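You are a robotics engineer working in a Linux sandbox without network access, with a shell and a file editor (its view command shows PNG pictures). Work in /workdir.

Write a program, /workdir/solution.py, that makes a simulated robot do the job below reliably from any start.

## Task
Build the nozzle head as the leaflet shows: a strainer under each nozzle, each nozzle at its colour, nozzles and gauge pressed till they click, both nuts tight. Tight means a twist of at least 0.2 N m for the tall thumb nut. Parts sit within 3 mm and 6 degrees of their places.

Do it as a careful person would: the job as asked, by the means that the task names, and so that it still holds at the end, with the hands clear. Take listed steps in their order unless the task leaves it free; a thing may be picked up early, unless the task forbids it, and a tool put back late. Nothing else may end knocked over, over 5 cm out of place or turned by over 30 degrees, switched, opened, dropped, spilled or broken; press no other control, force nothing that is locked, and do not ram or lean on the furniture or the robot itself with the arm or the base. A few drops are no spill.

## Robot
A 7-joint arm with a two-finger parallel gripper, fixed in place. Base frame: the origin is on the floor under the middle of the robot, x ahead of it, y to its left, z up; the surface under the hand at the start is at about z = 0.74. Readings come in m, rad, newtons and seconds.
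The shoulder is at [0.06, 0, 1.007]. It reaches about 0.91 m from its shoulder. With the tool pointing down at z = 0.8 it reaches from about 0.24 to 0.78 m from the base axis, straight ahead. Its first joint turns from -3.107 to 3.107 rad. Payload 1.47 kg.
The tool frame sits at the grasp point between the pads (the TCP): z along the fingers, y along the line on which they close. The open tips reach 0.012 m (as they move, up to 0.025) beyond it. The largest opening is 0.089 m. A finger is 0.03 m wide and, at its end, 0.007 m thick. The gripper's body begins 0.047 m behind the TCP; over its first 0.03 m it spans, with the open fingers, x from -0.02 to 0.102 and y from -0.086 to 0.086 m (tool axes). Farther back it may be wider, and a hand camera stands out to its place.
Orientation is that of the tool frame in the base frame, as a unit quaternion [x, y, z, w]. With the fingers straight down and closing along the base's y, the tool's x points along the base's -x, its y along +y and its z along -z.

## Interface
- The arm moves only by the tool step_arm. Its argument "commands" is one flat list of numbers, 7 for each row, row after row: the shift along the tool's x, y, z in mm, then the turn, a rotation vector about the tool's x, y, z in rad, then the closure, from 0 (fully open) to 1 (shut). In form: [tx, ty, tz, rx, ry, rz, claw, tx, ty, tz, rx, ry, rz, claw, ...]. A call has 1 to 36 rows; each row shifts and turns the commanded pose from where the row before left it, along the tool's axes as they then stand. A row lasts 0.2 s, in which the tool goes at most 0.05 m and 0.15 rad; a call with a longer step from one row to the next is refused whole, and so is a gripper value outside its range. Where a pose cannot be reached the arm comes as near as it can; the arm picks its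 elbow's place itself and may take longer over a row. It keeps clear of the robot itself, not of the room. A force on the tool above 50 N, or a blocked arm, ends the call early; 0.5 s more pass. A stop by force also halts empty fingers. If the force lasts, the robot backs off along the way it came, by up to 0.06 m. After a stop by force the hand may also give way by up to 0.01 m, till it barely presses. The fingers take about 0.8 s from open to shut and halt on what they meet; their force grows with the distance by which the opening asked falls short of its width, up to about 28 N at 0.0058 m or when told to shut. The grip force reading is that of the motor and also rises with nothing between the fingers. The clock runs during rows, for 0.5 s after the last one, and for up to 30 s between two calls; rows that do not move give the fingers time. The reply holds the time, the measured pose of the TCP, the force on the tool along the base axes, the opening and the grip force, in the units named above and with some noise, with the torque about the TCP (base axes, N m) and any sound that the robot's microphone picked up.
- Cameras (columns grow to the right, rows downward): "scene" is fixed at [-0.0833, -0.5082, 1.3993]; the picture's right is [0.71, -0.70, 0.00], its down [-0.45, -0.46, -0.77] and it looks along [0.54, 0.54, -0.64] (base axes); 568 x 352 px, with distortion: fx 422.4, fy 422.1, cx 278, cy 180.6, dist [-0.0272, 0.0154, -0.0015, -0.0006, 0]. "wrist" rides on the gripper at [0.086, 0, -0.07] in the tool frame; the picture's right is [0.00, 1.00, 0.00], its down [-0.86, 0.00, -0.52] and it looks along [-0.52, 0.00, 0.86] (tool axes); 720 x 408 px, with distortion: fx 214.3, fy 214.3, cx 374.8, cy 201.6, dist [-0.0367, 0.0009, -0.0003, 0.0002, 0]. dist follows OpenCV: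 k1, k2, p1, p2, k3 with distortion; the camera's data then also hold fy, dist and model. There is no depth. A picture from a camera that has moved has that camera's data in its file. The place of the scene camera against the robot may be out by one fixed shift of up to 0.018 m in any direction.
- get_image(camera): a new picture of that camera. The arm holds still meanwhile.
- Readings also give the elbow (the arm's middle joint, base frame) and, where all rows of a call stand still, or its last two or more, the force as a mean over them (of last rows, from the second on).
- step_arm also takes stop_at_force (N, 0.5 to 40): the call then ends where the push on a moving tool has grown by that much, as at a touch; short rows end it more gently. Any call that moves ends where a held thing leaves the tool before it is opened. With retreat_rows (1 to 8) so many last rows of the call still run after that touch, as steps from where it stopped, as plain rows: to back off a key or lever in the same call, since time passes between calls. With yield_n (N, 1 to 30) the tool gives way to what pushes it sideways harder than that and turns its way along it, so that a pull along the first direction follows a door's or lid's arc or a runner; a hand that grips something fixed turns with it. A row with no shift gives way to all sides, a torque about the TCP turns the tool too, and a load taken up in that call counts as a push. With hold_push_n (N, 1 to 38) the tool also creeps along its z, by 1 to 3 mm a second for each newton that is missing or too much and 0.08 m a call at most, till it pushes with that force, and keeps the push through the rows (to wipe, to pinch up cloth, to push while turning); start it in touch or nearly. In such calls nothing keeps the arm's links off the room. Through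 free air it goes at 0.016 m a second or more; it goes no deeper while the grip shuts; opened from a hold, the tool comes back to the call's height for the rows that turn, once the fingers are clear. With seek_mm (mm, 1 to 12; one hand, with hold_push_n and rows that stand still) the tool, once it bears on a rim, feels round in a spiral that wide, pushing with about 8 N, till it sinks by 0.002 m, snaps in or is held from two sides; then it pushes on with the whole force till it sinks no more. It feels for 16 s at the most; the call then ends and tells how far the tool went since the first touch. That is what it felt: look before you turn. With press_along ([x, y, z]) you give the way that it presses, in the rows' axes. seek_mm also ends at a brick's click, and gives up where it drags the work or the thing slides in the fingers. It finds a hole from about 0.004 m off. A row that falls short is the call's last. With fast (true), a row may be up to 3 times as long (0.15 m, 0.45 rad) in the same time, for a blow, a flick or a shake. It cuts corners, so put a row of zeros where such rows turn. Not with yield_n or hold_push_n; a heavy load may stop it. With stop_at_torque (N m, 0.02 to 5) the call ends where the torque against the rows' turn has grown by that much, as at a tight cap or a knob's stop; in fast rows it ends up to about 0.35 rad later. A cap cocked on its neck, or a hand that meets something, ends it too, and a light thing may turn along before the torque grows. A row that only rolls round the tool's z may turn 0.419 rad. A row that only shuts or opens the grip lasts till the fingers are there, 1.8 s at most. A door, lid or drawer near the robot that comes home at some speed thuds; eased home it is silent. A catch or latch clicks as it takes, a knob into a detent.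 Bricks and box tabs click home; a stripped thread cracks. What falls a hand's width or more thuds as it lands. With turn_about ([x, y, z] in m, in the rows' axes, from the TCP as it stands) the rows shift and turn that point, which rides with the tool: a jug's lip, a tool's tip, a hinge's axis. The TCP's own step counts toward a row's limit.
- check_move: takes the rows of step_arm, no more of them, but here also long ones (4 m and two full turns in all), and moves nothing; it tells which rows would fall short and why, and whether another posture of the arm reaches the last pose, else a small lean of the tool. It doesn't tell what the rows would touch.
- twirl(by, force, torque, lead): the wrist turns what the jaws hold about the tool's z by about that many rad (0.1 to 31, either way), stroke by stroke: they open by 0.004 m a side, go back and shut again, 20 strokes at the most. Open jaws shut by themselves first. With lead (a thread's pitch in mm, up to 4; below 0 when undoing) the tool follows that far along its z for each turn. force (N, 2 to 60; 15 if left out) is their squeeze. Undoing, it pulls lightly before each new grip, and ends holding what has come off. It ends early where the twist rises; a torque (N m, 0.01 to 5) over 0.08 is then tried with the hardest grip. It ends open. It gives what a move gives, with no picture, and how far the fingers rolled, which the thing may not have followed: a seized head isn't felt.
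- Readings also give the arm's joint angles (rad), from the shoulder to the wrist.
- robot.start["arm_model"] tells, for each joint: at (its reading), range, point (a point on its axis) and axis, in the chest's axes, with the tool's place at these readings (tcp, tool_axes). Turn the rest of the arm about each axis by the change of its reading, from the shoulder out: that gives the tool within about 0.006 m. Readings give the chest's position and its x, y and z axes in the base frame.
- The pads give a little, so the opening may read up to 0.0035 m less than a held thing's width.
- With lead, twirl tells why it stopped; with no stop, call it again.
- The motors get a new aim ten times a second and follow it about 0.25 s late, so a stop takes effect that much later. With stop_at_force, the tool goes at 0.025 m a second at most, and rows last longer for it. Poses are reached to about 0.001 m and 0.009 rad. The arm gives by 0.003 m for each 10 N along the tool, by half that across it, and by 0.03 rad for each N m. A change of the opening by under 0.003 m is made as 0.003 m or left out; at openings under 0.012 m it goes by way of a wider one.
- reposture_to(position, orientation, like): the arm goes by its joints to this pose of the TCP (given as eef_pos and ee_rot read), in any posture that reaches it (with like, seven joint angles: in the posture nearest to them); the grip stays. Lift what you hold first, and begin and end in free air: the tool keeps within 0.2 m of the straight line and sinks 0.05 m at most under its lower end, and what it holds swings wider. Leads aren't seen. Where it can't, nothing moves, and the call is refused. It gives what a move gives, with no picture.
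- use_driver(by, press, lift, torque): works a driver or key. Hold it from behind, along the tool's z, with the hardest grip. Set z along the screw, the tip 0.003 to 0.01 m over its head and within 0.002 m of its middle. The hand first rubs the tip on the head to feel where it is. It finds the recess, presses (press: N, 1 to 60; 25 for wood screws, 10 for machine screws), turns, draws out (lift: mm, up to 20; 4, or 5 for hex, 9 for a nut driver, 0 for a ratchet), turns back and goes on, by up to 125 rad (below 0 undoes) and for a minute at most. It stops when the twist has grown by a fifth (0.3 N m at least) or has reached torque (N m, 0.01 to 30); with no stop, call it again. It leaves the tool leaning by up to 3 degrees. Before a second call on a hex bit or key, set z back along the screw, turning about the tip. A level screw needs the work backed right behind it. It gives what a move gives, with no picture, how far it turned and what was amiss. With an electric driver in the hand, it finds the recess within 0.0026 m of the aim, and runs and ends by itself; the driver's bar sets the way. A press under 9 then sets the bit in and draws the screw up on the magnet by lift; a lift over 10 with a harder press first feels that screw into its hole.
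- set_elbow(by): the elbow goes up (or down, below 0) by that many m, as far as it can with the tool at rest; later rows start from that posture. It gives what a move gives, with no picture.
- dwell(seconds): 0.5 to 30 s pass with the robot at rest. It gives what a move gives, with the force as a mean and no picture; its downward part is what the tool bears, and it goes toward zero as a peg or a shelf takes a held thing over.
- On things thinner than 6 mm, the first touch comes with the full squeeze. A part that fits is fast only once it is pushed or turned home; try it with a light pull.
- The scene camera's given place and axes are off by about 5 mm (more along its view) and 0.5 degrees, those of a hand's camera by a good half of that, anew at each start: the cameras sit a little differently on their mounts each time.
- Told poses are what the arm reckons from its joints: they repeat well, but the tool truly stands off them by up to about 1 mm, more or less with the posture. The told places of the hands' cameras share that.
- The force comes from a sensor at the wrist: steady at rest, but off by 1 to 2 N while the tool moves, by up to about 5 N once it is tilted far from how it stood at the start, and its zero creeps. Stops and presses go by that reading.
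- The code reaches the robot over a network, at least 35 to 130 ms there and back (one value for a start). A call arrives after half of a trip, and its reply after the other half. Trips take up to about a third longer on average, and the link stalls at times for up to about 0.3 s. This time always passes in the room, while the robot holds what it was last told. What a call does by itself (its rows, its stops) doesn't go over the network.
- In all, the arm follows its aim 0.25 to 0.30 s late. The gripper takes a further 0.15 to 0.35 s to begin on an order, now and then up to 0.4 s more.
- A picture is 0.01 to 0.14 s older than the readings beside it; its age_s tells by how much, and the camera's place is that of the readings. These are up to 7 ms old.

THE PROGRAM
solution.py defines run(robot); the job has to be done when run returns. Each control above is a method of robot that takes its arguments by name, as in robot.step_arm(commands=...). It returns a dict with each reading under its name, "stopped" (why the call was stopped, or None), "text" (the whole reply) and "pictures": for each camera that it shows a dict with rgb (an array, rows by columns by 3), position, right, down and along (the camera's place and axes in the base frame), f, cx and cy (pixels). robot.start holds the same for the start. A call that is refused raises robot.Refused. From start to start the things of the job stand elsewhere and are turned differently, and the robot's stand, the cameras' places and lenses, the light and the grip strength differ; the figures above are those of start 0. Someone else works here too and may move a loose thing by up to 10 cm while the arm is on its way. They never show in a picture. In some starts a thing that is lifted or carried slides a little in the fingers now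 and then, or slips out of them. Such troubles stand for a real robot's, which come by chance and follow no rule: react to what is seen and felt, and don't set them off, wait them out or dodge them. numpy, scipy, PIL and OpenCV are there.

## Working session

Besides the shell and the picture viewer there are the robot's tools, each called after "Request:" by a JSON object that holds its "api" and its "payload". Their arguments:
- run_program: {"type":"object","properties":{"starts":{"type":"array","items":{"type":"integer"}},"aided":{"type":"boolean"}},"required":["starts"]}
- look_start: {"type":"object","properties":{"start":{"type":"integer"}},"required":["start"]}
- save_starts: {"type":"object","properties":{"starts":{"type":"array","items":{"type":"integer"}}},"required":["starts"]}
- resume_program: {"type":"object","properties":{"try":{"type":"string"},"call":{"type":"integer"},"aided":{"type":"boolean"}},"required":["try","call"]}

Start 0 reads:
t: 0.0
eef_pos: [0.4767, 0.2405, 0.995]
ee_rot: [0.0, 1.0, -0.001, 0.001]
force: [0.0, 0.0, 0.0]
moment: [0.0, 0.0, 0.0]
finger_gap: 0.0888
finger_force: 0.1
joint angles: [0.377, 0.021, 0.148, 1.936, -0.005, 1.185, -2.613]
elbow: [0.111, 0.0291, 1.2992]
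chest position: [0.0002, 0.0, 1.0071]
chest axes: [[1.0, 0.0, 0.0], [0.0, 1.0, 0.0], [0.0, 0.0, 1.0]]
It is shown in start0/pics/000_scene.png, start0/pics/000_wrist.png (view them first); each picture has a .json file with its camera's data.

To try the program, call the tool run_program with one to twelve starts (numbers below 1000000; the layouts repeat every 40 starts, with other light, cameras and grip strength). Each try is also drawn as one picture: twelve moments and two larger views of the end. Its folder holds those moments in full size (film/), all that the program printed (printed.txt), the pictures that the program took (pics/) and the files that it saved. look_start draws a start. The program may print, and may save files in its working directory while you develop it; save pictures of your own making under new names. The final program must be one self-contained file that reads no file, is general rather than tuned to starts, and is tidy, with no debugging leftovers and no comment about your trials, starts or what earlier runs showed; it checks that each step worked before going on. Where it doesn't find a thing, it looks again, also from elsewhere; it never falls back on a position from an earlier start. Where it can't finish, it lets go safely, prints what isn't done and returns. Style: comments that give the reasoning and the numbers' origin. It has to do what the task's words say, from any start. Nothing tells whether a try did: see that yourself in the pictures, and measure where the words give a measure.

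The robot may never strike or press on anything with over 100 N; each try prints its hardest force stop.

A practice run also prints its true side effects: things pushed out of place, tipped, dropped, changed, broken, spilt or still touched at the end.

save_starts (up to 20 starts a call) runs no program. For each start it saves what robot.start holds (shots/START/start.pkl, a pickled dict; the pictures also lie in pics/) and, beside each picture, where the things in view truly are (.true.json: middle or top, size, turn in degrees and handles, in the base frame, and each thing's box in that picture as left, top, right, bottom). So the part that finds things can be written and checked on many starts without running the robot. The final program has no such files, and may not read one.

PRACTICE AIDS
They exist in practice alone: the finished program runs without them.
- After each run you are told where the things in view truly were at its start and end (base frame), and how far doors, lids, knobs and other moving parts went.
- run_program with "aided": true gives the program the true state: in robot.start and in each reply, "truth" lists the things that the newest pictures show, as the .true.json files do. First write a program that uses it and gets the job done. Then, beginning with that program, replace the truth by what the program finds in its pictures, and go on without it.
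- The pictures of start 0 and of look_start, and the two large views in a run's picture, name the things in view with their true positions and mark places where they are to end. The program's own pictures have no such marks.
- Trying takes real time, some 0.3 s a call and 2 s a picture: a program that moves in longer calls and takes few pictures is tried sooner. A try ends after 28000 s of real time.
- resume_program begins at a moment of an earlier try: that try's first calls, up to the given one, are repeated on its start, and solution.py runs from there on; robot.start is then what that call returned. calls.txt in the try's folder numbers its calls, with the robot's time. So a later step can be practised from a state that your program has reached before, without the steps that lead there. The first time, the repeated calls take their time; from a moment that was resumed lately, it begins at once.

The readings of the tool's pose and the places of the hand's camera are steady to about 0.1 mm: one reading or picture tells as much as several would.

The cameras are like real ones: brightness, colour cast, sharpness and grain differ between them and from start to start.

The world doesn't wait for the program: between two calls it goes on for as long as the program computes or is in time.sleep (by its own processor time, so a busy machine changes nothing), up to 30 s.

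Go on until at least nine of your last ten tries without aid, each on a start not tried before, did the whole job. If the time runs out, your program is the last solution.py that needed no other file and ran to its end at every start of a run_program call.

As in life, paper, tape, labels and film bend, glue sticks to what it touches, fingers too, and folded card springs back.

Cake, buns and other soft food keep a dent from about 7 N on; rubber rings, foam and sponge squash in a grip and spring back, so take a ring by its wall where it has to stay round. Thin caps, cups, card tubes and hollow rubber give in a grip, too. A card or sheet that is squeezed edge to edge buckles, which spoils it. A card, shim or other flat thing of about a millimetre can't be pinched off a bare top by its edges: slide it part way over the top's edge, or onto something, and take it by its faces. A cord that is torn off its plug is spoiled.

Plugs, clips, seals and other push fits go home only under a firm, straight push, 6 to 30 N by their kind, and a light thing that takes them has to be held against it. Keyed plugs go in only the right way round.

```bash
cd /workdir; ls -laR . | head -60; cat start0/pics/*.json
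```

```text
.:
total 16
drwxr-xr-x  4 agent agent 4096 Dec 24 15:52 .
drwxr-xr-x 22 root  root  4096 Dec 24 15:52 ..
drwxr-xr-x  2 agent agent 4096 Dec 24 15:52 pics
drwxr-xr-x  3 agent agent 4096 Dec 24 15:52 start0

./pics:
total 8
drwxr-xr-x 2 agent agent 4096 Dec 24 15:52 .
drwxr-xr-x 4 agent agent 4096 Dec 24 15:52 ..

./start0:
total 12
drwxr-xr-x 3 agent agent 4096 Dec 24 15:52 .
drwxr-xr-x 4 agent agent 4096 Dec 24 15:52 ..
drwxr-xr-x 2 agent agent 4096 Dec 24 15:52 pics

./start0/pics:
total 648
drwxr-xr-x 2 agent agent   4096 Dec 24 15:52 .
drwxr-xr-x 3 agent agent   4096 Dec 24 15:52 ..
-rw-r--r-- 1 agent agent    277 Jan  1  1970 000_scene.json
-rw-r--r-- 1 agent agent 281980 Jan  1  1970 000_scene.png
-rw-r--r-- 1 agent agent    275 Jan  1  1970 000_wrist.json
-rw-r--r-- 1 agent agent 363503 Jan  1  1970 000_wrist.png
{"position": [-0.0833, -0.5082, 1.3993], "right": [0.71, -0.7042, 0.0], "down": [-0.4523, -0.456, -0.7665], "along": [0.5397, 0.5442, -0.6423], "f": 422.4, "cx": 278.0, "cy": 180.6, "fy": 422.1, "dist": [-0.0272, 0.0154, -0.0015, -0.0006, 0], "model": "radial", "age_s": 0.044}{"position": [0.3899, 0.241, 1.0647], "right": [0.0016, 1.0, -0.0009], "down": [0.8555, -0.0008, 0.5179], "along": [0.5179, -0.0017, -0.8555], "f": 214.3, "cx": 374.8, "cy": 201.6, "fy": 214.3, "dist": [-0.0367, 0.0009, -0.0003, 0.0002, 0], "model": "radial", "age_s": 0.025}
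```

View /workdir/start0/pics/000_scene.png

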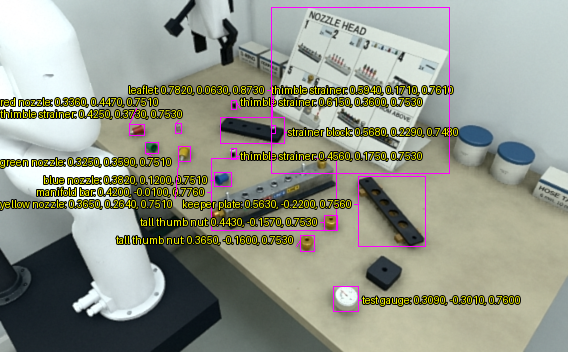

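View /workdir/start0/pics/000_wrist.png

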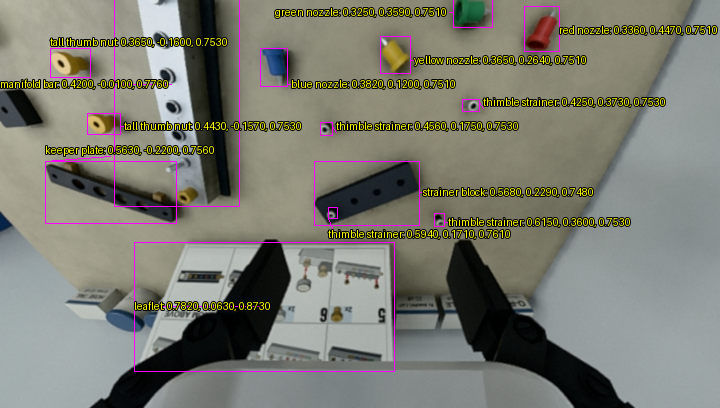

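Request:
{"api": "save_starts", "payload": {"starts": [0,1,2,3,4,5,6,7,8,9,10,11,12,13,14,15,16,17,18,19]}}

```text
shots/0: start.pkl, pics/000_scene.true.json, pics/000_wrist.true.json
shots/1: start.pkl, pics/000_scene.true.json, pics/000_wrist.true.json
shots/2: start.pkl, pics/000_scene.true.json, pics/000_wrist.true.json
shots/3: start.pkl, pics/000_scene.true.json, pics/000_wrist.true.json
shots/4: start.pkl, pics/000_scene.true.json, pics/000_wrist.true.json
shots/5: start.pkl, pics/000_scene.true.json, pics/000_wrist.true.json
shots/6: start.pkl, pics/000_scene.true.json, pics/000_wrist.true.json
shots/7: start.pkl, pics/000_scene.true.json, pics/000_wrist.true.json
shots/8: start.pkl, pics/000_scene.true.json, pics/000_wrist.true.json
shots/9: start.pkl, pics/000_scene.true.json, pics/000_wrist.true.json
shots/10: start.pkl, pics/000_scene.true.json, pics/000_wrist.true.json
shots/11: start.pkl, pics/000_scene.true.json, pics/000_wrist.true.json
shots/12: start.pkl, pics/000_scene.true.json, pics/000_wrist.true.json
shots/13: start.pkl, pics/000_scene.true.json, pics/000_wrist.true.json
shots/14: start.pkl, pics/000_scene.true.json, pics/000_wrist.true.json
shots/15: start.pkl, pics/000_scene.true.json, pics/000_wrist.true.json
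shots/16: start.pkl, pics/000_scene.true.json, pics/000_wrist.true.json
shots/17: start.pkl, pics/000_scene.true.json, pics/000_wrist.true.json
shots/18: start.pkl, pics/000_scene.true.json, pics/000_wrist.true.json
shots/19: start.pkl, pics/000_scene.true.json, pics/000_wrist.true.json
```

```bash
cd /workdir; ls -R shots | head -30; cat shots/0/pics/*true.json; nproc; free -g; python3 -c "import cv2,scipy,numpy,sys;print(cv2.__version__,scipy.__version__,numpy.__version__,sys.version)"; pip list 2>/dev/null
```

```text
shots:
0
1
10
11
12
13
14
15
16
17
18
19
2
3
4
5
6
7
8
9

shots/0:
pics
start.pkl

shots/0/pics:
000_scene.json
000_scene.png
000_scene.true.json
{"time_s": 0.0, "things": [{"name": "manifold bar", "centre": [0.42, -0.01, 0.776], "size": [0.298, 0.072, 0.073], "yaw": -14.0, "tilt": 0, "foot_top_z": [0.74, 0.813], "box": [211, 158, 336, 230]}, {"name": "thimble strainer", "centre": [0.425, 0.373, 0.753], "size": [0.012, 0.012, 0.026], "yaw": -113.0, "tilt": 0, "foot_top_z": [0.74, 0.766], "box": [175, 123, 181, 133]}, {"name": "thimble strainer", "centre": [0.615, 0.36, 0.753], "size": [0.012, 0.012, 0.026], "yaw": 51.0, "tilt": 0, "foot_top_z": [0.74, 0.766], "box": [231, 100, 236, 109]}, {"name": "thimble strainer", "centre": [0.456, 0.175, 0.753], "size": [0.012, 0.012, 0.026], "yaw": 3.0, "tilt": 0, "foot_top_z": [0.74, 0.766], "box": [231, 148, 236, 159]}, {"name": "thimble strainer", "centre": [0.594, 0.171, 0.761], "size": [0.012, 0.012, 0.026], "yaw": -66.0, "tilt": 0, "foot_top_z": [0.748, 0.774], "box": [271, 125, 275, 133]}, {"name": "keeper plate", "centre": [0.563, -0.22, 0.756], "size": [0.212, 0.036, 0.008], "yaw": -114.0, "tilt": 0, "foot_top_z": [0.752, 0.76], "box": [358, 176, 425, 246]}, {"name": "green nozzle", "centre": [0.325, 0.359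, 0.751], "size": [0.026, 0.026, 0.041], "yaw": 93.0, "tilt": 98, "foot_top_z": [0.735, 0.767], "box": [145, 142, 158, 153]}, {"name": "red nozzle", "centre": [0.336, 0.447, 0.751], "size": [0.026, 0.026, 0.041], "yaw": 160.0, "tilt": 98, "foot_top_z": [0.735, 0.767], "box": [129, 124, 144, 135]}, {"name": "blue nozzle", "centre": [0.382, 0.12, 0.751], "size": [0.026, 0.026, 0.041], "yaw": 0.0, "tilt": 98, "foot_top_z": [0.735, 0.767], "box": [214, 172, 231, 186]}, {"name": "yellow nozzle", "centre": [0.365, 0.264, 0.751], "size": [0.026, 0.026, 0.041], "yaw": -140.0, "tilt": 98, "foot_top_z": [0.735, 0.767], "box": [178, 146, 190, 161]}, {"name": "tall thumb nut", "centre": [0.365, -0.16, 0.753], "size": [0.026, 0.026, 0.026], "yaw": -152.0, "tilt": 0, "foot_top_z": [0.74, 0.766], "box": [300, 235, 314, 251]}, {"name": "tall thumb nut", "centre": [0.443, -0.157, 0.753], "size": [0.026, 0.026, 0.026], "yaw": -121.0, "tilt": 0, "foot_top_z": [0.74, 0.766], "box": [324, 215, 337, 230]}, {"name": "test gauge", "centre": [0.309, -0.301, 0.76], "size": [0.04, 0.04, 0.04], "yaw": -141.0, "tilt": 0, "foot_top_z": [0.74, 0.78], "box": [333, 286, 358, 311]}, {"name": "strainer block", "centre": [0.568, 0.229, 0.748], "size": [0.174, 0.052, 0.016], "yaw": -66.0, "tilt": 0, "foot_top_z": [0.74, 0.756], "box": [220, 117, 284, 143]}, {"name": "leaflet", "centre": [0.782, 0.063, 0.873], "size": [0.42, 0.193, 0.265], "yaw": -90.0, "tilt": 0, "foot_top_z": [0.74, 1.005], "box": [271, 7, 449, 173]}]}{"time_s": 0.0, "things": [{"name": "manifold bar", "centre": [0.42, -0.01, 0.776], "size": [0.298, 0.072, 0.073], "yaw": -14.0, "tilt": 0, "foot_top_z": [0.74, 0.813], "box": [114, -49, 239, 206]}, {"name": "thimble strainer", "centre": [0.425, 0.373, 0.753], "size": [0.012, 0.012, 0.026], "yaw":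 -113.0, "tilt": 0, "foot_top_z": [0.74, 0.766], "box": [462, 99, 479, 111]}, {"name": "thimble strainer", "centre": [0.615, 0.36, 0.753], "size": [0.012, 0.012, 0.026], "yaw": 51.0, "tilt": 0, "foot_top_z": [0.74, 0.766], "box": [434, 213, 444, 226]}, {"name": "thimble strainer", "centre": [0.456, 0.175, 0.753], "size": [0.012, 0.012, 0.026], "yaw": 3.0, "tilt": 0, "foot_top_z": [0.74, 0.766], "box": [320, 122, 332, 135]}, {"name": "thimble strainer", "centre": [0.594, 0.171, 0.761], "size": [0.012, 0.012, 0.026], "yaw": -66.0, "tilt": 0, "foot_top_z": [0.748, 0.774], "box": [328, 207, 337, 218]}, {"name": "keeper plate", "centre": [0.563, -0.22, 0.756], "size": [0.212, 0.036, 0.008], "yaw": -114.0, "tilt": 0, "foot_top_z": [0.752, 0.76], "box": [45, 161, 176, 223]}, {"name": "green nozzle", "centre": [0.325, 0.359, 0.751], "size": [0.026, 0.026, 0.041], "yaw": 93.0, "tilt": 98, "foot_top_z": [0.735, 0.767], "box": [453, -4, 492, 27]}, {"name": "red nozzle", "centre": [0.336, 0.447, 0.751], "size": [0.026, 0.026, 0.041], "yaw": 160.0, "tilt": 98, "foot_top_z": [0.735, 0.767], "box": [524, 6, 559, 51]}, {"name": "blue nozzle", "centre": [0.382, 0.12, 0.751], "size": [0.026, 0.026, 0.041], "yaw": 0.0, "tilt": 98, "foot_top_z": [0.735, 0.767], "box": [260, 48, 287, 86]}, {"name": "yellow nozzle", "centre": [0.365, 0.264, 0.751], "size": [0.026, 0.026, 0.041], "yaw": -140.0, "tilt": 98, "foot_top_z": [0.735, 0.767], "box": [380, 36, 410, 73]}, {"name": "tall thumb nut", "centre": [0.365, -0.16, 0.753], "size": [0.026, 0.026, 0.026], "yaw": -152.0, "tilt": 0, "foot_top_z": [0.74, 0.766], "box": [50, 48, 90, 77]}, {"name": "tall thumb nut", "centre": [0.443, -0.157, 0.753], "size": [0.026, 0.026, 0.026], "yaw": -121.0, "tilt": 0, "foot_top_z": [0.74, 0.766], "box": [87, 113,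 120, 134]}, {"name": "test gauge", "centre": [0.309, -0.301, 0.76], "size": [0.04, 0.04, 0.04], "yaw": -141.0, "tilt": 0, "foot_top_z": [0.74, 0.78]}, {"name": "strainer block", "centre": [0.568, 0.229, 0.748], "size": [0.174, 0.052, 0.016], "yaw": -66.0, "tilt": 0, "foot_top_z": [0.74, 0.756], "box": [314, 161, 419, 225]}, {"name": "leaflet", "centre": [0.782, 0.063, 0.873], "size": [0.42, 0.193, 0.265], "yaw": -90.0, "tilt": 0, "foot_top_z": [0.74, 1.005], "box": [134, 242, 394, 371]}]}2
               total        used        free      shared  buff/cache   available
Mem:               3           0           3           0           0           3
Swap:              0           0           0
4.12.0 1.16.1 2.3.5 3.13.15 (main, Aug  5 2026, 12:25:43) [GCC 15.3.0]
```

```bash
cd /workdir; cat > mont.py <<'E'
import sys,cv2,numpy as np
def mont(files,out,cols,scale=1.0):
    ims=[cv2.imread(f) if isinstance(f,str) else f for f in files]
    h=max(i.shape[0] for i in ims);w=max(i.shape[1] for i in ims)
    rows=(len(ims)+cols-1)//cols
    M=np.zeros((rows*h,cols*w,3),np.uint8)
    for k,i in enumerate(ims):
        M[k//cols*h:k//cols*h+i.shape[0],k%cols*w:k%cols*w+i.shape[1]]=i
    if scale!=1: M=cv2.resize(M,None,fx=scale,fy=scale,interpolation=cv2.INTER_CUBIC if scale>1 else cv2.INTER_AREA)
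    cv2.imwrite(out,M)
if __name__=='__main__':
    mont(sys.argv[4:],sys.argv[1],int(sys.argv[2]),float(sys.argv[3]))
E
mkdir -p v; python3 mont.py v/a.png 3 1 shots/{0,1,2,3,4,5,6,7,8}/pics/000_scene.png
python3 - <<'E'
import pickle
s=pickle.load(open('shots/1/start.pkl','rb'))
for k,v in s.items():
    if k=='pictures':
        for c,p in v.items(): print(c,{a:(b if a!='rgb' else b.shape) for a,b in p.items()})
    else: print(k,v)
import json
for i in range(20):
    t=json.load(open(f'shots/{i}/pics/000_scene.true.json'))['things']
    print(i,' | '.join(f"{x['name'][:9]} {x['centre'][0]:.2f},{x['centre'][1]:.2f} {x['yaw']:.0f}" for x in t if x['name'] in('manifold bar','keeper plate','test gauge','leaflet','strainer block')), len(t))
E
```

```text
stopped None
text t: 0.0
eef_pos: [0.1226, 0.3358, 1.0532]
ee_rot: [0.0, 1.0, 0.0, 0.0]
force: [0.0, 0.0, 0.0]
moment: [0.0, 0.0, 0.0]
finger_gap: 0.0887
finger_force: 0.1
joint angles: [1.389, -0.469, -0.002, 2.239, 0.0, 1.372, -1.754]
elbow: [0.0452, -0.0839, 1.2922]
chest position: [-0.0, -0.0, 1.007]
chest axes: [[1.0, -0.0002, 0.0], [0.0002, 1.0, 0.0], [0.0, 0.0, 1.0]]
t 0.0
eef_pos [0.1226, 0.3358, 1.0532]
ee_rot [0.0, 1.0, 0.0, 0.0]
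force [0.0, 0.0, 0.0]
moment [0.0, 0.0, 0.0]
finger_gap 0.0887
finger_force 0.1
joint angles [1.389, -0.469, -0.002, 2.239, 0.0, 1.372, -1.754]
elbow [0.0452, -0.0839, 1.2922]
chest position [-0.0, -0.0, 1.007]
chest axes [[1.0, -0.0002, 0.0], [0.0002, 1.0, 0.0], [0.0, 0.0, 1.0]]
scene {'position': array([ 0.3971, -0.3908,  1.3746]), 'right': array([0.9888, 0.1493, 0.    ]), 'down': array([ 0.0919, -0.6086, -0.7882]), 'along': array([-0.1177,  0.7793, -0.6155]), 'f': 383.4, 'cx': 278.0, 'cy': 180.6, 'fy': 383.0, 'dist': array([-0.0272,  0.0154, -0.0015, -0.0006,  0.    ]), 'model': 'radial', 'age_s': 0.065, 'rgb': (352, 568, 3)}
wrist {'position': array([0.0365, 0.3354, 1.1232]), 'right': array([ 6.e-04,  1.e+00, -1.e-03]), 'down': array([ 0.8555, -0.    ,  0.5177]), 'along': array([ 0.5177, -0.0011, -0.8555]), 'f': 214.3, 'cx': 374.8, 'cy': 201.6, 'fy': 214.3, 'dist': array([-0.0367,  0.0009, -0.0003,  0.0002,  0.    ]), 'model': 'radial', 'age_s': 0.031, 'rgb': (408, 720, 3)}
arm_model {'at': [1.38911, -0.46862, -0.00244, 2.23926, -0.00052, 1.37131, -1.75406], 'range': [[-3.05433, 3.05433], [-2.02458, 2.05949], [-3.05433, 3.05433], [-0.05236, 3.15905], [-3.05433, 3.05433], [-1.65806, 3.10669], [-3.05433, 3.05433]], 'point': [[0.06, 0.0, 0.0], [0.06, 0.0, 0.0], [0.0361, -0.1302, 0.2614], [0.0447, -0.0841, 0.2851], [0.1089, 0.261, 0.2931], [0.1089, 0.261, 0.2931], [0.1227, 0.3357, 0.1961]], 'axis': [[0.0, 0.0, 1.0], [-0.9836, 0.1806, 0.0], [-0.0816, -0.4443, 0.8922], [-0.9831, 0.1828, 0.0011], [0.179, 0.9636, -0.1984], [-0.9832, 0.1827, 0.0006], [-0.0006, -0.0002, -1.0]], 'slides': [False, False, False, False, False, False, False], 'tcp': [0.1226, 0.3357, 0.0463], 'tool_axes': [[-1.0, 0.0005, 0.0006], [0.0005, 1.0, -0.0002], [-0.0006, -0.0002, -1.0]]}
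0 manifold  0.42,-0.01 -14 | keeper pl 0.56,-0.22 -114 | test gaug 0.31,-0.30 -141 | strainer  0.57,0.23 -66 | leaflet 0.78,0.06 -90 15
1 manifold  0.35,0.40 48 | keeper pl 0.59,0.30 -58 | test gaug 0.55,0.04 153 13
2 manifold  0.43,0.14 24 | keeper pl 0.57,-0.20 -84 | test gaug 0.34,-0.29 11 | strainer  0.52,0.35 -83 14
3 manifold  0.41,0.13 115 | keeper pl 0.53,-0.16 -91 | test gaug 0.32,-0.16 -76 | strainer  0.54,0.42 -90 | leaflet 0.69,0.14 -92 15
4 manifold  0.33,0.33 -50 | keeper pl 0.71,0.26 -44 | test gaug 0.63,0.09 118 14
5 manifold  0.44,0.17 -174 | keeper pl 0.54,-0.20 -113 | test gaug 0.42,-0.04 159 13
6 manifold  0.38,0.40 -139 | keeper pl 0.72,0.28 -57 | test gaug 0.57,0.05 45 | strainer  0.26,0.65 -45 14
7 manifold  0.46,0.14 -137 | keeper pl 0.69,-0.15 -62 | test gaug 0.37,-0.29 108 12
8 manifold  0.44,0.21 157 | keeper pl 0.51,-0.13 -82 | test gaug 0.33,-0.07 -146 13
9 manifold  0.38,0.06 -27 | keeper pl 0.52,-0.26 -88 | test gaug 0.25,-0.33 -97 | strainer  0.48,0.32 -90 14
10 manifold  0.41,0.50 138 | keeper pl 0.66,0.25 -62 | test gaug 0.54,0.22 -135 | strainer  0.22,0.67 -42 14
11 manifold  0.47,0.07 17 | keeper pl 0.52,-0.15 -109 | test gaug 0.31,-0.24 102 | leaflet 0.78,0.10 -90 16
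12 manifold  0.35,0.51 -41 | keeper pl 0.56,0.22 -54 | test gaug 0.38,0.12 78 13
13 manifold  0.55,0.13 -99 | keeper pl 0.51,-0.20 -99 | test gaug 0.42,-0.09 128 | leaflet 0.76,0.14 -81 16
14 manifold  0.43,0.40 -44 | keeper pl 0.66,0.20 -43 | test gaug 0.44,0.14 24 15
15 manifold  0.32,0.40 -112 | keeper pl 0.54,0.31 -39 | test gaug 0.57,0.08 103 13
16 manifold  0.42,-0.01 -142 | keeper pl 0.54,-0.26 -90 | test gaug 0.47,-0.35 -39 | leaflet 0.70,-0.02 -92 16
17 manifold  0.36,0.46 -169 | keeper pl 0.61,0.36 -61 | test gaug 0.43,0.23 -37 | strainer  0.20,0.64 -40 14
18 manifold  0.44,0.42 -74 | keeper pl 0.68,0.25 -24 | test gaug 0.56,0.23 134 13
19 manifold  0.41,0.11 18 | keeper pl 0.56,-0.13 -106 | test gaug 0.34,-0.20 -118 | leaflet 0.74,0.12 -92 14
```

View /workdir/v/a.png

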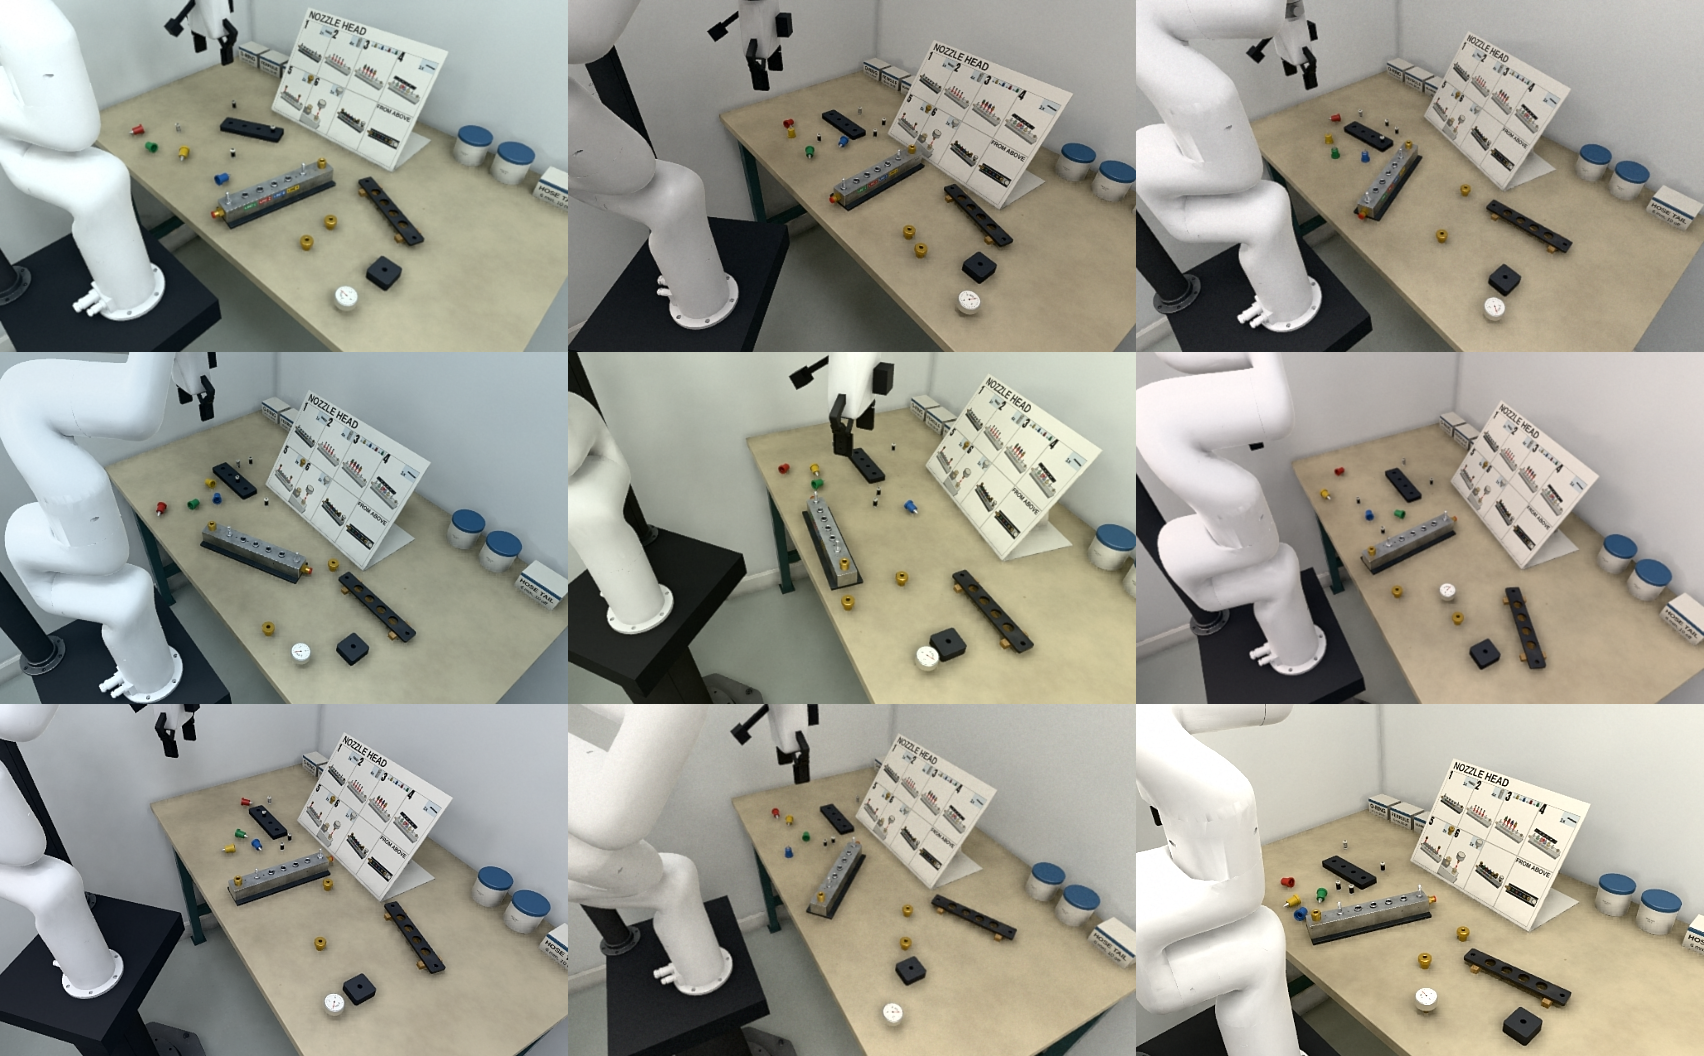

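Request:
{"api": "save_starts", "payload": {"starts": [20,21,22,23,24,25,26,27,28,29,30,31,32,33,34,35,36,37,38,39]}}

```text
shots/20: start.pkl, pics/000_scene.true.json, pics/000_wrist.true.json
shots/21: start.pkl, pics/000_scene.true.json, pics/000_wrist.true.json
shots/22: start.pkl, pics/000_scene.true.json, pics/000_wrist.true.json
shots/23: start.pkl, pics/000_scene.true.json, pics/000_wrist.true.json
shots/24: start.pkl, pics/000_scene.true.json, pics/000_wrist.true.json
shots/25: start.pkl, pics/000_scene.true.json, pics/000_wrist.true.json
shots/26: start.pkl, pics/000_scene.true.json, pics/000_wrist.true.json
shots/27: start.pkl, pics/000_scene.true.json, pics/000_wrist.true.json
shots/28: start.pkl, pics/000_scene.true.json, pics/000_wrist.true.json
shots/29: start.pkl, pics/000_scene.true.json, pics/000_wrist.true.json
shots/30: start.pkl, pics/000_scene.true.json, pics/000_wrist.true.json
shots/31: start.pkl, pics/000_scene.true.json, pics/000_wrist.true.json
shots/32: start.pkl, pics/000_scene.true.json, pics/000_wrist.true.json
shots/33: start.pkl, pics/000_scene.true.json, pics/000_wrist.true.json
shots/34: start.pkl, pics/000_scene.true.json, pics/000_wrist.true.json
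shots/35: start.pkl, pics/000_scene.true.json, pics/000_wrist.true.json
shots/36: start.pkl, pics/000_scene.true.json, pics/000_wrist.true.json
shots/37: start.pkl, pics/000_scene.true.json, pics/000_wrist.true.json
shots/38: start.pkl, pics/000_scene.true.json, pics/000_wrist.true.json
shots/39: start.pkl, pics/000_scene.true.json, pics/000_wrist.true.json
```

Request:
{"api": "look_start", "payload": {"start": 3}}

```text
t: 0.0
eef_pos: [0.4076, 0.3445, 1.0659]
ee_rot: [-0.003, 1.0, 0.0, 0.0]
force: [0.0, 0.0, 0.0]
moment: [0.0, 0.0, 0.0]
finger_gap: 0.0887
finger_force: 0.1
joint angles: [0.752, 0.035, 0.03, 1.716, -0.002, 1.391, -2.365]
elbow: [0.1049, 0.0439, 1.2978]
chest position: [0.0, -0.0, 1.007]
chest axes: [[1.0, 0.0, 0.0], [0.0, 1.0, 0.0], [0.0, 0.0, 1.0]]
pictures: runs/003_start3/pics/000_scene.png, runs/003_start3/pics/000_wrist.png
```

```bash
cd /workdir; python3 - <<'E'
import pickle,json,numpy as np
T={}
for i in range(40):
    d={}
    for c in('scene','wrist'):
        for x in json.load(open(f'shots/{i}/pics/000_{c}.true.json'))['things']:
            d[(x['name'],tuple(x['centre']))]=x
    T[i]=list(d.values())
    s=pickle.load(open(f'shots/{i}/start.pkl','rb'))
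    print(i,np.round(s['eef_pos'],2),len(d),' | '.join(f"{x['name'][:6]} {x['centre'][0]:.2f},{x['centre'][1]:.2f},{x['centre'][2]:.3f} {x['yaw']:.0f}" for x in T[i] if x['name'] in('manifold bar','keeper plate','test gauge','leaflet','strainer block')))
import collections
c=collections.Counter()
for i in T:
    for x in T[i]:
        c[(x['name'],tuple(x['size']),x['tilt'],tuple(np.round(x['foot_top_z'],3).tolist()))]+=1
for k in sorted(c): print(k,c[k])
pickle.dump(T,open('truth0.pkl','wb'))
E
```

```text
0 [0.48 0.24 1.  ] 15 manifo 0.42,-0.01,0.776 -14 | keeper 0.56,-0.22,0.756 -114 | test g 0.31,-0.30,0.760 -141 | strain 0.57,0.23,0.748 -66 | leafle 0.78,0.06,0.873 -90
1 [0.12 0.34 1.05] 13 manifo 0.35,0.40,0.776 48 | keeper 0.59,0.30,0.756 -58 | test g 0.55,0.04,0.760 153
2 [0.34 0.35 1.01] 14 manifo 0.43,0.14,0.776 24 | keeper 0.57,-0.20,0.756 -84 | test g 0.34,-0.29,0.760 11 | strain 0.52,0.35,0.748 -83
3 [0.41 0.34 1.07] 15 manifo 0.41,0.13,0.776 115 | keeper 0.53,-0.16,0.756 -91 | test g 0.32,-0.16,0.760 -76 | strain 0.54,0.42,0.748 -90 | leafle 0.69,0.14,0.873 -92
4 [0.42 0.25 1.08] 14 manifo 0.33,0.33,0.776 -50 | keeper 0.71,0.26,0.756 -44 | test g 0.63,0.09,0.760 118
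5 [0.13 0.41 1.05] 13 manifo 0.44,0.17,0.776 -174 | keeper 0.54,-0.20,0.756 -113 | test g 0.42,-0.04,0.760 159
6 [0.11 0.45 1.07] 14 manifo 0.38,0.40,0.776 -139 | keeper 0.72,0.28,0.756 -57 | test g 0.57,0.05,0.760 45 | strain 0.26,0.65,0.748 -45
7 [0.35 0.12 1.1 ] 12 manifo 0.46,0.14,0.776 -137 | keeper 0.69,-0.15,0.756 -62 | test g 0.37,-0.29,0.760 108
8 [0.14 0.41 1.01] 13 manifo 0.44,0.21,0.776 157 | keeper 0.51,-0.13,0.756 -82 | test g 0.33,-0.07,0.760 -146
9 [0.29 0.39 1.07] 14 manifo 0.38,0.06,0.776 -27 | keeper 0.52,-0.26,0.756 -88 | test g 0.25,-0.33,0.760 -97 | strain 0.48,0.32,0.748 -90
10 [0.02 0.46 1.02] 14 manifo 0.41,0.50,0.776 138 | keeper 0.66,0.25,0.756 -62 | test g 0.54,0.22,0.760 -135 | strain 0.22,0.67,0.748 -42
11 [ 0.46 -0.07  1.08] 16 manifo 0.47,0.07,0.776 17 | keeper 0.52,-0.15,0.756 -109 | test g 0.31,-0.24,0.760 102 | leafle 0.78,0.10,0.873 -90
12 [0.17 0.4  1.1 ] 13 manifo 0.35,0.51,0.776 -41 | keeper 0.56,0.22,0.756 -54 | test g 0.38,0.12,0.760 78
13 [ 0.45 -0.1   1.04] 16 manifo 0.55,0.13,0.776 -99 | keeper 0.51,-0.20,0.756 -99 | test g 0.42,-0.09,0.760 128 | leafle 0.76,0.14,0.873 -81
14 [0.44 0.05 1.04] 15 manifo 0.43,0.40,0.776 -44 | keeper 0.66,0.20,0.756 -43 | test g 0.44,0.14,0.760 24
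15 [-0.06  0.38  1.04] 13 manifo 0.32,0.40,0.776 -112 | keeper 0.54,0.31,0.756 -39 | test g 0.57,0.08,0.760 103
16 [ 0.41 -0.22  1.07] 16 manifo 0.42,-0.01,0.776 -142 | keeper 0.54,-0.26,0.756 -90 | test g 0.47,-0.35,0.760 -39 | leafle 0.70,-0.02,0.873 -92
17 [-0.   0.4  1. ] 14 manifo 0.36,0.46,0.776 -169 | keeper 0.61,0.36,0.756 -61 | test g 0.43,0.23,0.760 -37 | strain 0.20,0.64,0.748 -40
18 [-0.03  0.44  1.04] 13 manifo 0.44,0.42,0.776 -74 | keeper 0.68,0.25,0.756 -24 | test g 0.56,0.23,0.760 134
19 [0.34 0.13 1.05] 14 manifo 0.41,0.11,0.776 18 | keeper 0.56,-0.13,0.756 -106 | test g 0.34,-0.20,0.760 -118 | leafle 0.74,0.12,0.873 -92
20 [0.28 0.25 1.01] 16 manifo 0.39,0.42,0.776 -56 | keeper 0.59,0.23,0.756 -46 | test g 0.51,-0.02,0.760 10 | leafle 0.58,0.50,0.873 -46
21 [-0.03  0.42  1.07] 13 manifo 0.38,0.34,0.776 -161 | keeper 0.59,0.23,0.756 -55 | test g 0.65,0.06,0.760 5
22 [0.47 0.24 1.09] 15 manifo 0.46,0.20,0.776 -9 | keeper 0.55,-0.06,0.756 -53 | test g 0.58,-0.23,0.760 -134 | strain 0.54,0.42,0.748 -90 | leafle 0.78,0.14,0.873 -84
23 [0.34 0.38 1.02] 14 manifo 0.47,0.09,0.776 -3 | keeper 0.54,-0.19,0.756 -100 | test g 0.32,-0.28,0.760 -68 | strain 0.54,0.32,0.748 -90
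24 [0.05 0.5  1.08] 14 manifo 0.18,0.43,0.776 131 | keeper 0.63,0.28,0.756 -45 | test g 0.62,0.19,0.760 -103 | strain 0.22,0.68,0.748 -45
25 [0.29 0.44 1.04] 14 manifo 0.53,0.09,0.776 73 | keeper 0.54,-0.20,0.756 -71 | test g 0.30,-0.28,0.760 -16 | strain 0.54,0.37,0.748 -90
26 [0.42 0.26 1.09] 15 manifo 0.41,0.16,0.776 28 | keeper 0.47,-0.09,0.756 -68 | test g 0.28,-0.20,0.754 161 | leafle 0.68,0.18,0.873 -92 | strain 0.48,0.47,0.748 -90
27 [0.1  0.36 1.04] 14 manifo 0.45,0.43,0.776 -62 | keeper 0.69,0.21,0.756 -34 | test g 0.44,0.20,0.760 -155 | strain 0.26,0.64,0.748 -45
28 [-0.18  0.48  1.02] 13 manifo 0.24,0.45,0.776 27 | keeper 0.51,0.39,0.756 -57 | test g 0.34,0.14,0.760 -42
29 [0.39 0.31 1.09] 15 manifo 0.39,0.34,0.776 -176 | keeper 0.61,0.20,0.756 -50 | test g 0.62,-0.00,0.760 -57 | leafle 0.63,0.47,0.873 -45
30 [0.42 0.33 1.07] 16 manifo 0.28,0.49,0.776 -54 | keeper 0.53,0.32,0.756 -46 | test g 0.40,0.17,0.760 17 | leafle 0.47,0.60,0.873 -40
31 [0.41 0.34 1.09] 14 manifo 0.44,0.09,0.776 -75 | keeper 0.48,-0.22,0.756 -111 | test g 0.36,-0.20,0.760 -145 | strain 0.48,0.37,0.748 -90
32 [0.36 0.29 1.1 ] 16 manifo 0.28,0.38,0.776 146 | keeper 0.52,0.35,0.756 -36 | test g 0.67,0.26,0.760 160 | leafle 0.54,0.56,0.873 -45
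33 [ 0.44 -0.18  1.01] 15 manifo 0.45,0.08,0.776 178 | keeper 0.60,-0.09,0.756 -98 | test g 0.33,-0.16,0.760 -78
34 [0.39 0.04 1.09] 14 manifo 0.40,0.24,0.776 -70 | keeper 0.67,0.26,0.756 -49 | test g 0.60,-0.02,0.760 17
35 [0.42 0.01 1.08] 16 manifo 0.37,0.04,0.776 178 | keeper 0.48,-0.20,0.756 -86 | test g 0.27,-0.17,0.760 -42 | leafle 0.65,0.15,0.873 -92
36 [0.15 0.37 1.08] 13 manifo 0.50,0.15,0.776 126 | keeper 0.59,-0.16,0.756 -92 | test g 0.45,-0.29,0.760 -27
37 [ 0.46 -0.06  1.04] 16 manifo 0.42,0.11,0.776 -22 | keeper 0.56,-0.14,0.756 -90 | test g 0.45,-0.03,0.760 87 | leafle 0.74,0.07,0.873 -93
38 [ 0.39 -0.02  1.07] 14 manifo 0.43,-0.10,0.776 -176 | keeper 0.55,-0.32,0.756 -91 | test g 0.33,-0.34,0.760 -66 | leafle 0.76,0.00,0.873 -99
39 [0.43 0.   1.08] 15 manifo 0.44,0.03,0.776 -104 | keeper 0.54,-0.27,0.756 -100 | test g 0.34,-0.35,0.754 41 | leafle 0.71,0.03,0.873 -90
('blue nozzle', (0.026, 0.026, 0.041), 0, (0.74, 0.781)) 3
('blue nozzle', (0.026, 0.026, 0.041), 98, (0.735, 0.767)) 37
('gauge block', (0.048, 0.052, 0.022), 0, (0.74, 0.762)) 12
('green nozzle', (0.026, 0.026, 0.041), 0, (0.74, 0.781)) 3
('green nozzle', (0.026, 0.026, 0.041), 98, (0.735, 0.767)) 37
('keeper plate', (0.212, 0.036, 0.008), 0, (0.752, 0.76)) 40
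('keeper plate rest', (0.164, 0.056, 0.012), 0, (0.74, 0.752)) 13
('leaflet', (0.42, 0.193, 0.265), 0, (0.74, 1.005)) 16
('manifold bar', (0.298, 0.072, 0.073), 0, (0.74, 0.813)) 40
('red nozzle', (0.026, 0.026, 0.041), 98, (0.735, 0.767)) 40
('strainer block', (0.174, 0.052, 0.016), 0, (0.74, 0.756)) 14
('tall thumb nut', (0.026, 0.026, 0.026), 0, (0.74, 0.766)) 80
('test gauge', (0.04, 0.04, 0.04), 0, (0.74, 0.78)) 35
('test gauge', (0.04, 0.04, 0.04), 56, (0.724, 0.785)) 2
('test gauge', (0.04, 0.04, 0.04), 90, (0.732, 0.787)) 1
('test gauge', (0.04, 0.04, 0.04), 90, (0.736, 0.783)) 2
('thimble strainer', (0.012, 0.012, 0.026), 0, (0.74, 0.766)) 141
('thimble strainer', (0.012, 0.012, 0.026), 0, (0.748, 0.774)) 17
('yellow nozzle', (0.026, 0.026, 0.041), 0, (0.74, 0.781)) 4
('yellow nozzle', (0.026, 0.026, 0.041), 98, (0.735, 0.767)) 36
```

View /workdir/runs/003_start3/pics/000_scene.png

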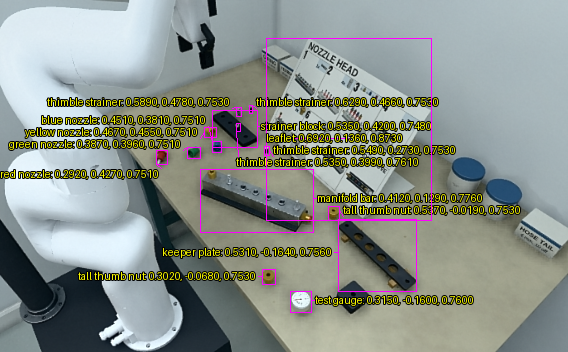

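```bash
cd /workdir; cat > lib0.py <<'E'
import numpy as np, cv2, pickle, time
from scipy.spatial.transform import Rotation as Rot
def Rz(a): return Rot.from_rotvec([0,0,a]).as_matrix()
def Ry(a): return Rot.from_rotvec([0,a,0]).as_matrix()
def Rx(a): return Rot.from_rotvec([a,0,0]).as_matrix()
DOWN=np.diag([-1.,1,-1])
CAM=np.array([0.086,0,-0.07])
class Arm:
    def __init__(s,robot):
        s.r=robot; s.last=robot.start; s.claw=0.; s.n=0; s.shots=[]
    @property
    def p(s): return np.array(s.last['eef_pos'])
    @property
    def R(s): return Rot.from_quat(s.last['ee_rot']).as_matrix()
    def rows(s,p,R,claw,step=0.045,rot=0.14,p0=None,R0=None):
        p0=s.p if p0 is None else p0; R0=s.R if R0 is None else R0
        rv=Rot.from_matrix(R0.T@R).as_rotvec()
        n=int(max(1,np.ceil(np.linalg.norm(p-p0)/step),np.ceil(np.linalg.norm(rv)/rot)))
        out=[];Rc=R0
        for i in range(n):
            out.append(list(Rc.T@(p-p0)/n*1000)+list(rv/n)+[claw]); Rc=Rc@Rot.from_rotvec(rv/n).as_matrix()
        return out
    def send(s,rows,**k):
        for i in range(0,len(rows),36):
            s.last=s.r.step_arm(commands=[float(x) for r in rows[i:i+36] for x in r],**k)
            if s.last['stopped']: print('STOP',s.last['stopped']);break
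        return s.last
    def go(s,p,R=None,claw=None,step=0.045,**k):
        if claw is not None: s.claw=claw
        R=s.R if R is None else R
        s.send(s.rows(np.array(p,float),R,s.claw,step),**k)
        print('go',np.round(p,4),'err mm',np.round((s.p-p)*1000,1),'deg',np.round(np.degrees(Rot.from_matrix(s.R@R.T).as_rotvec()),2),'F',s.last['force'],'gap',s.last['finger_gap'],'t',s.last['t'],'q',s.last['joint angles'])
        return s.last
    def grip(s,c):
        s.claw=c; s.send([[0]*6+[c]]); print('grip',c,s.last['finger_gap'],s.last['finger_force']); return s.last
    def shot(s,name,cam='wrist'):
        r=s.r.get_image(camera=cam); pic=r['pictures'][cam]
        cv2.imwrite(f'x_{name}.png',pic['rgb'][...,::-1])
        pickle.dump(dict(pic=pic,p=s.p,R=s.R,truth=r.get('truth')),open(f'x_{name}.pkl','wb'))
        return r
E
cat > e1.py <<'E'
def run(robot):
    a=Arm(robot)
    print(robot.start.keys())
    R=Ry(-0.35)@DOWN
    k=0
    for z,x in((1.0,0.60),(0.92,0.555)):
      for y in (0.20,0.11,0.02,-0.07):
        c=np.array([x,y,z])
        a.go(c-R@CAM+[0,0,0.0],Ry(-0.6)@DOWN) if 0 else None
        R=Ry(-0.0)@DOWN
        # camera looks 31 deg ahead of the fingers
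        R=Ry(-0.25)@DOWN
        a.go(np.array([x+0.03,y,z+0.02])-R@CAM,R)
        r=a.shot(f'leaf{k}');k+=1
    print(r['text']); print(a.last['text'], a.last.keys())
    a.go([0.5,0.0,1.0],DOWN)
E
cat lib0.py e1.py > solution.py
```

```text
(no output)
```

Request:
{"api": "run_program", "payload": {"starts": [0], "aided": true}}

```text
start 0: the program ran to its end; ended at 17 s after 17 calls; force stops 0; side effects: none; picture: runs/004_start0/film.png
truly, at the start (base frame, m): manifold bar middle [0.42, -0.01, 0.776], turned -14.0 degrees; thimble strainer middle [0.425, 0.373, 0.753], turned -113.0 degrees; thimble strainer middle [0.615, 0.36, 0.753], turned 51.0 degrees; thimble strainer middle [0.456, 0.175, 0.753], turned 3.0 degrees; thimble strainer middle [0.594, 0.171, 0.761], turned -66.0 degrees; keeper plate middle [0.563, -0.22, 0.756], turned -114.0 degrees; green nozzle middle [0.325, 0.359, 0.751], turned 93.0 degrees; red nozzle middle [0.336, 0.447, 0.751], turned 160.0 degrees; blue nozzle middle [0.382, 0.12, 0.751], turned 0.0 degrees; yellow nozzle middle [0.365, 0.264, 0.751], turned -140.0 degrees; tall thumb nut middle [0.365, -0.16, 0.753], turned -152.0 degrees; tall thumb nut middle [0.443, -0.157, 0.753], turned -121.0 degrees; test gauge middle [0.309, -0.301, 0.76], turned -141.0 degrees; strainer block middle [0.568, 0.229, 0.748], turned -66.0 degrees; leaflet middle [0.782, 0.063, 0.873], turned -90.0 degrees
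truly, at the end (base frame, m): manifold bar middle [0.42, -0.01, 0.776], turned -14.0 degrees; thimble strainer middle [0.425, 0.373, 0.753], turned -113.0 degrees; thimble strainer middle [0.615, 0.36, 0.753], turned 51.0 degrees; thimble strainer middle [0.456, 0.175, 0.753], turned 3.0 degrees; thimble strainer middle [0.594, 0.171, 0.761], turned -66.0 degrees; keeper plate middle [0.563, -0.22, 0.756], turned -114.0 degrees; green nozzle middle [0.325, 0.359, 0.751], turned 93.0 degrees; red nozzle middle [0.336, 0.447, 0.751], turned 160.0 degrees; blue nozzle middle [0.382, 0.12, 0.751], turned 0.0 degrees; yellow nozzle middle [0.365, 0.264, 0.751], turned -140.0 degrees; tall thumb nut middle [0.365, -0.16, 0.753], turned -152.0 degrees; tall thumb nut middle [0.443, -0.157, 0.753], turned -121.0 degrees; test gauge middle [0.309, -0.301, 0.76], turned -141.0 degrees; leaflet middle [0.782, 0.063, 0.873], turned -90.0 degrees; keeper plate rest middle [0.563, -0.22, 0.746], turned -114.0 degrees; strainer block middle [0.568, 0.229, 0.748], turned -66.0 degrees
dict_keys(['stopped', 'text', 't', 'eef_pos', 'ee_rot', 'force', 'moment', 'finger_gap', 'finger_force', 'joint angles', 'elbow', 'chest position', 'chest axes', 'truth', 'pictures', 'arm_model'])
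go [0.7306 0.2    0.9735] err mm [-0.4  0.1 -0.9] deg [-0.11  0.07 -0.01] F [0.5, 0.2, -0.4] gap 0.0888 t 1.9 q [0.265, 0.641, 0.075, 1.201, -0.141, 1.07, -2.768]
go [0.7306 0.11   0.9735] err mm [-0.1  0.2  0.9] deg [-0.11 -0.04 -0.01] F [0.0, -0.1, 0.2] gap 0.0888 t 3.4 q [0.117, 0.543, 0.082, 1.354, -0.105, 1.0, -2.915]
go [0.7306 0.02   0.9735] err mm [ 0.2  1.3 -1.7] deg [ 0.36 -0.04 -0.07] F [0.3, 0.1, 0.3] gap 0.0888 t 5.5 q [-0.079, 0.511, 0.148, 1.414, -0.091, 0.972, -3.056]
go [ 0.7306 -0.07    0.9735] err mm [ 0.1 -0.3  1.2] deg [0.09 0.07 0.24] F [0.4, 0.1, 0.2] gap 0.0888 t 6.9 q [-0.534, 0.592, 0.588, 1.375, -0.347, 1.023, -3.067]
go [0.6856 0.2    0.8935] err mm [ 0.8 -1.9 -1.9] deg [-0.11 -0.04 -0.01] F [0.0, 0.1, 0.2] gap 0.0888 t 9.9 q [-0.113, 0.609, 0.557, 1.581, -0.527, 0.845, -2.499]
go [0.6856 0.11   0.8935] err mm [0.3 2.  0.4] deg [-0.11 -0.04 -0.01] F [0.2, 0.0, 0.1] gap 0.0888 t 11.8 q [-0.295, 0.531, 0.574, 1.702, -0.471, 0.78, -2.656]
go [0.6856 0.02   0.8935] err mm [ 0.1 -0.2  0.3] deg [-0.11 -0.04 -0.01] F [-0.2, 0.0, -0.1] gap 0.0888 t 13.3 q [-0.471, 0.496, 0.585, 1.761, -0.412, 0.74, -2.843]
go [ 0.6856 -0.07    0.8935] err mm [-0.4  1.3 -0.6] deg [ 0.1  -0.04  0.13] F [-0.4, 0.1, -0.2] gap 0.0888 t 14.3 q [-0.623, 0.51, 0.588, 1.747, -0.361, 0.735, -3.032]
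taken
t: 14.3
eef_pos: [0.6852, -0.0687, 0.8929]
ee_rot: [-0.001, 0.992, 0.001, 0.125]
force: [-0.4, 0.1, -0.2]
moment: [0.0, -0.07, 0.01]
finger_gap: 0.0888
finger_force: 0.1
joint angles: [-0.623, 0.51, 0.588, 1.747, -0.361, 0.735, -3.032]
elbow: [0.224, -0.0822, 1.2419]
joints allow a turn about the tool's z of: [6.283, -0.349]
chest position: [0.0002, 0.0, 1.0071]
chest axes: [[1.0, 0.0, 0.0], [0.0, 1.0, 0.0], [0.0, 0.0, 1.0]] dict_keys(['stopped', 'text', 't', 'eef_pos', 'ee_rot', 'force', 'moment', 'finger_gap', 'finger_force', 'joint angles', 'elbow', "joints allow a turn about the tool's z of", 'chest position', 'chest axes', 'truth', 'pictures'])
go [0.5 0.  1. ] err mm [ 1.4 -2.3  0.7] deg [ 0.    0.   -0.23] F [0.1, 0.1, 0.1] gap 0.0888 t 16.9 q [-1.878, 0.312, 1.995, 2.059, -0.302, 1.229, -2.897]
```

```bash
cd /workdir; ls runs/004_start0 runs/004_start0/*/ ; cat runs/004_start0/calls.txt; python3 - <<'E'
import cv2,glob
from mont import mont
fs=sorted(glob.glob('runs/004_start0/**/x_leaf*.png',recursive=True))
mont([cv2.imread(f)[::-1,::-1].copy() for f in fs],'v/a.png',2)
E
```

```text
runs/004_start0:
calls.txt
film
film.png
pics
printed.txt
solution.py
x_leaf0.pkl
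x_leaf0.png
x_leaf1.pkl
x_leaf1.png
x_leaf2.pkl
x_leaf2.png
x_leaf3.pkl
x_leaf3.png
x_leaf4.pkl
x_leaf4.png
x_leaf5.pkl
x_leaf5.png
x_leaf6.pkl
x_leaf6.png
x_leaf7.pkl
x_leaf7.png

runs/004_start0/film/:
00_0s.png
01_0s.png
02_5s.png
03_5s.png
04_5s.png
05_12s.png
06_12s.png
07_17s.png
08_17s.png
09_17s.png
10_17s.png
11_17s.png

runs/004_start0/pics/:
000_scene.json
000_scene.png
000_wrist.json
000_wrist.png
002_wrist.json
002_wrist.png
004_wrist.json
004_wrist.png
007_wrist.json
007_wrist.png
009_wrist.json
009_wrist.png
011_wrist.json
011_wrist.png
014_wrist.json
014_wrist.png
016_wrist.json
016_wrist.png
018_wrist.json
018_wrist.png
1 1.9 s step_arm
2 2.0 s get_image
3 3.4 s step_arm
4 3.5 s get_image
5 5.5 s step_arm
6 5.5 s get_image
7 6.9 s step_arm
8 7.0 s get_image
9 9.9 s step_arm
10 10.0 s get_image
11 11.8 s step_arm
12 11.9 s get_image
13 13.3 s step_arm
14 13.3 s get_image
15 14.3 s step_arm
16 14.4 s get_image
17 16.9 s step_arm
```

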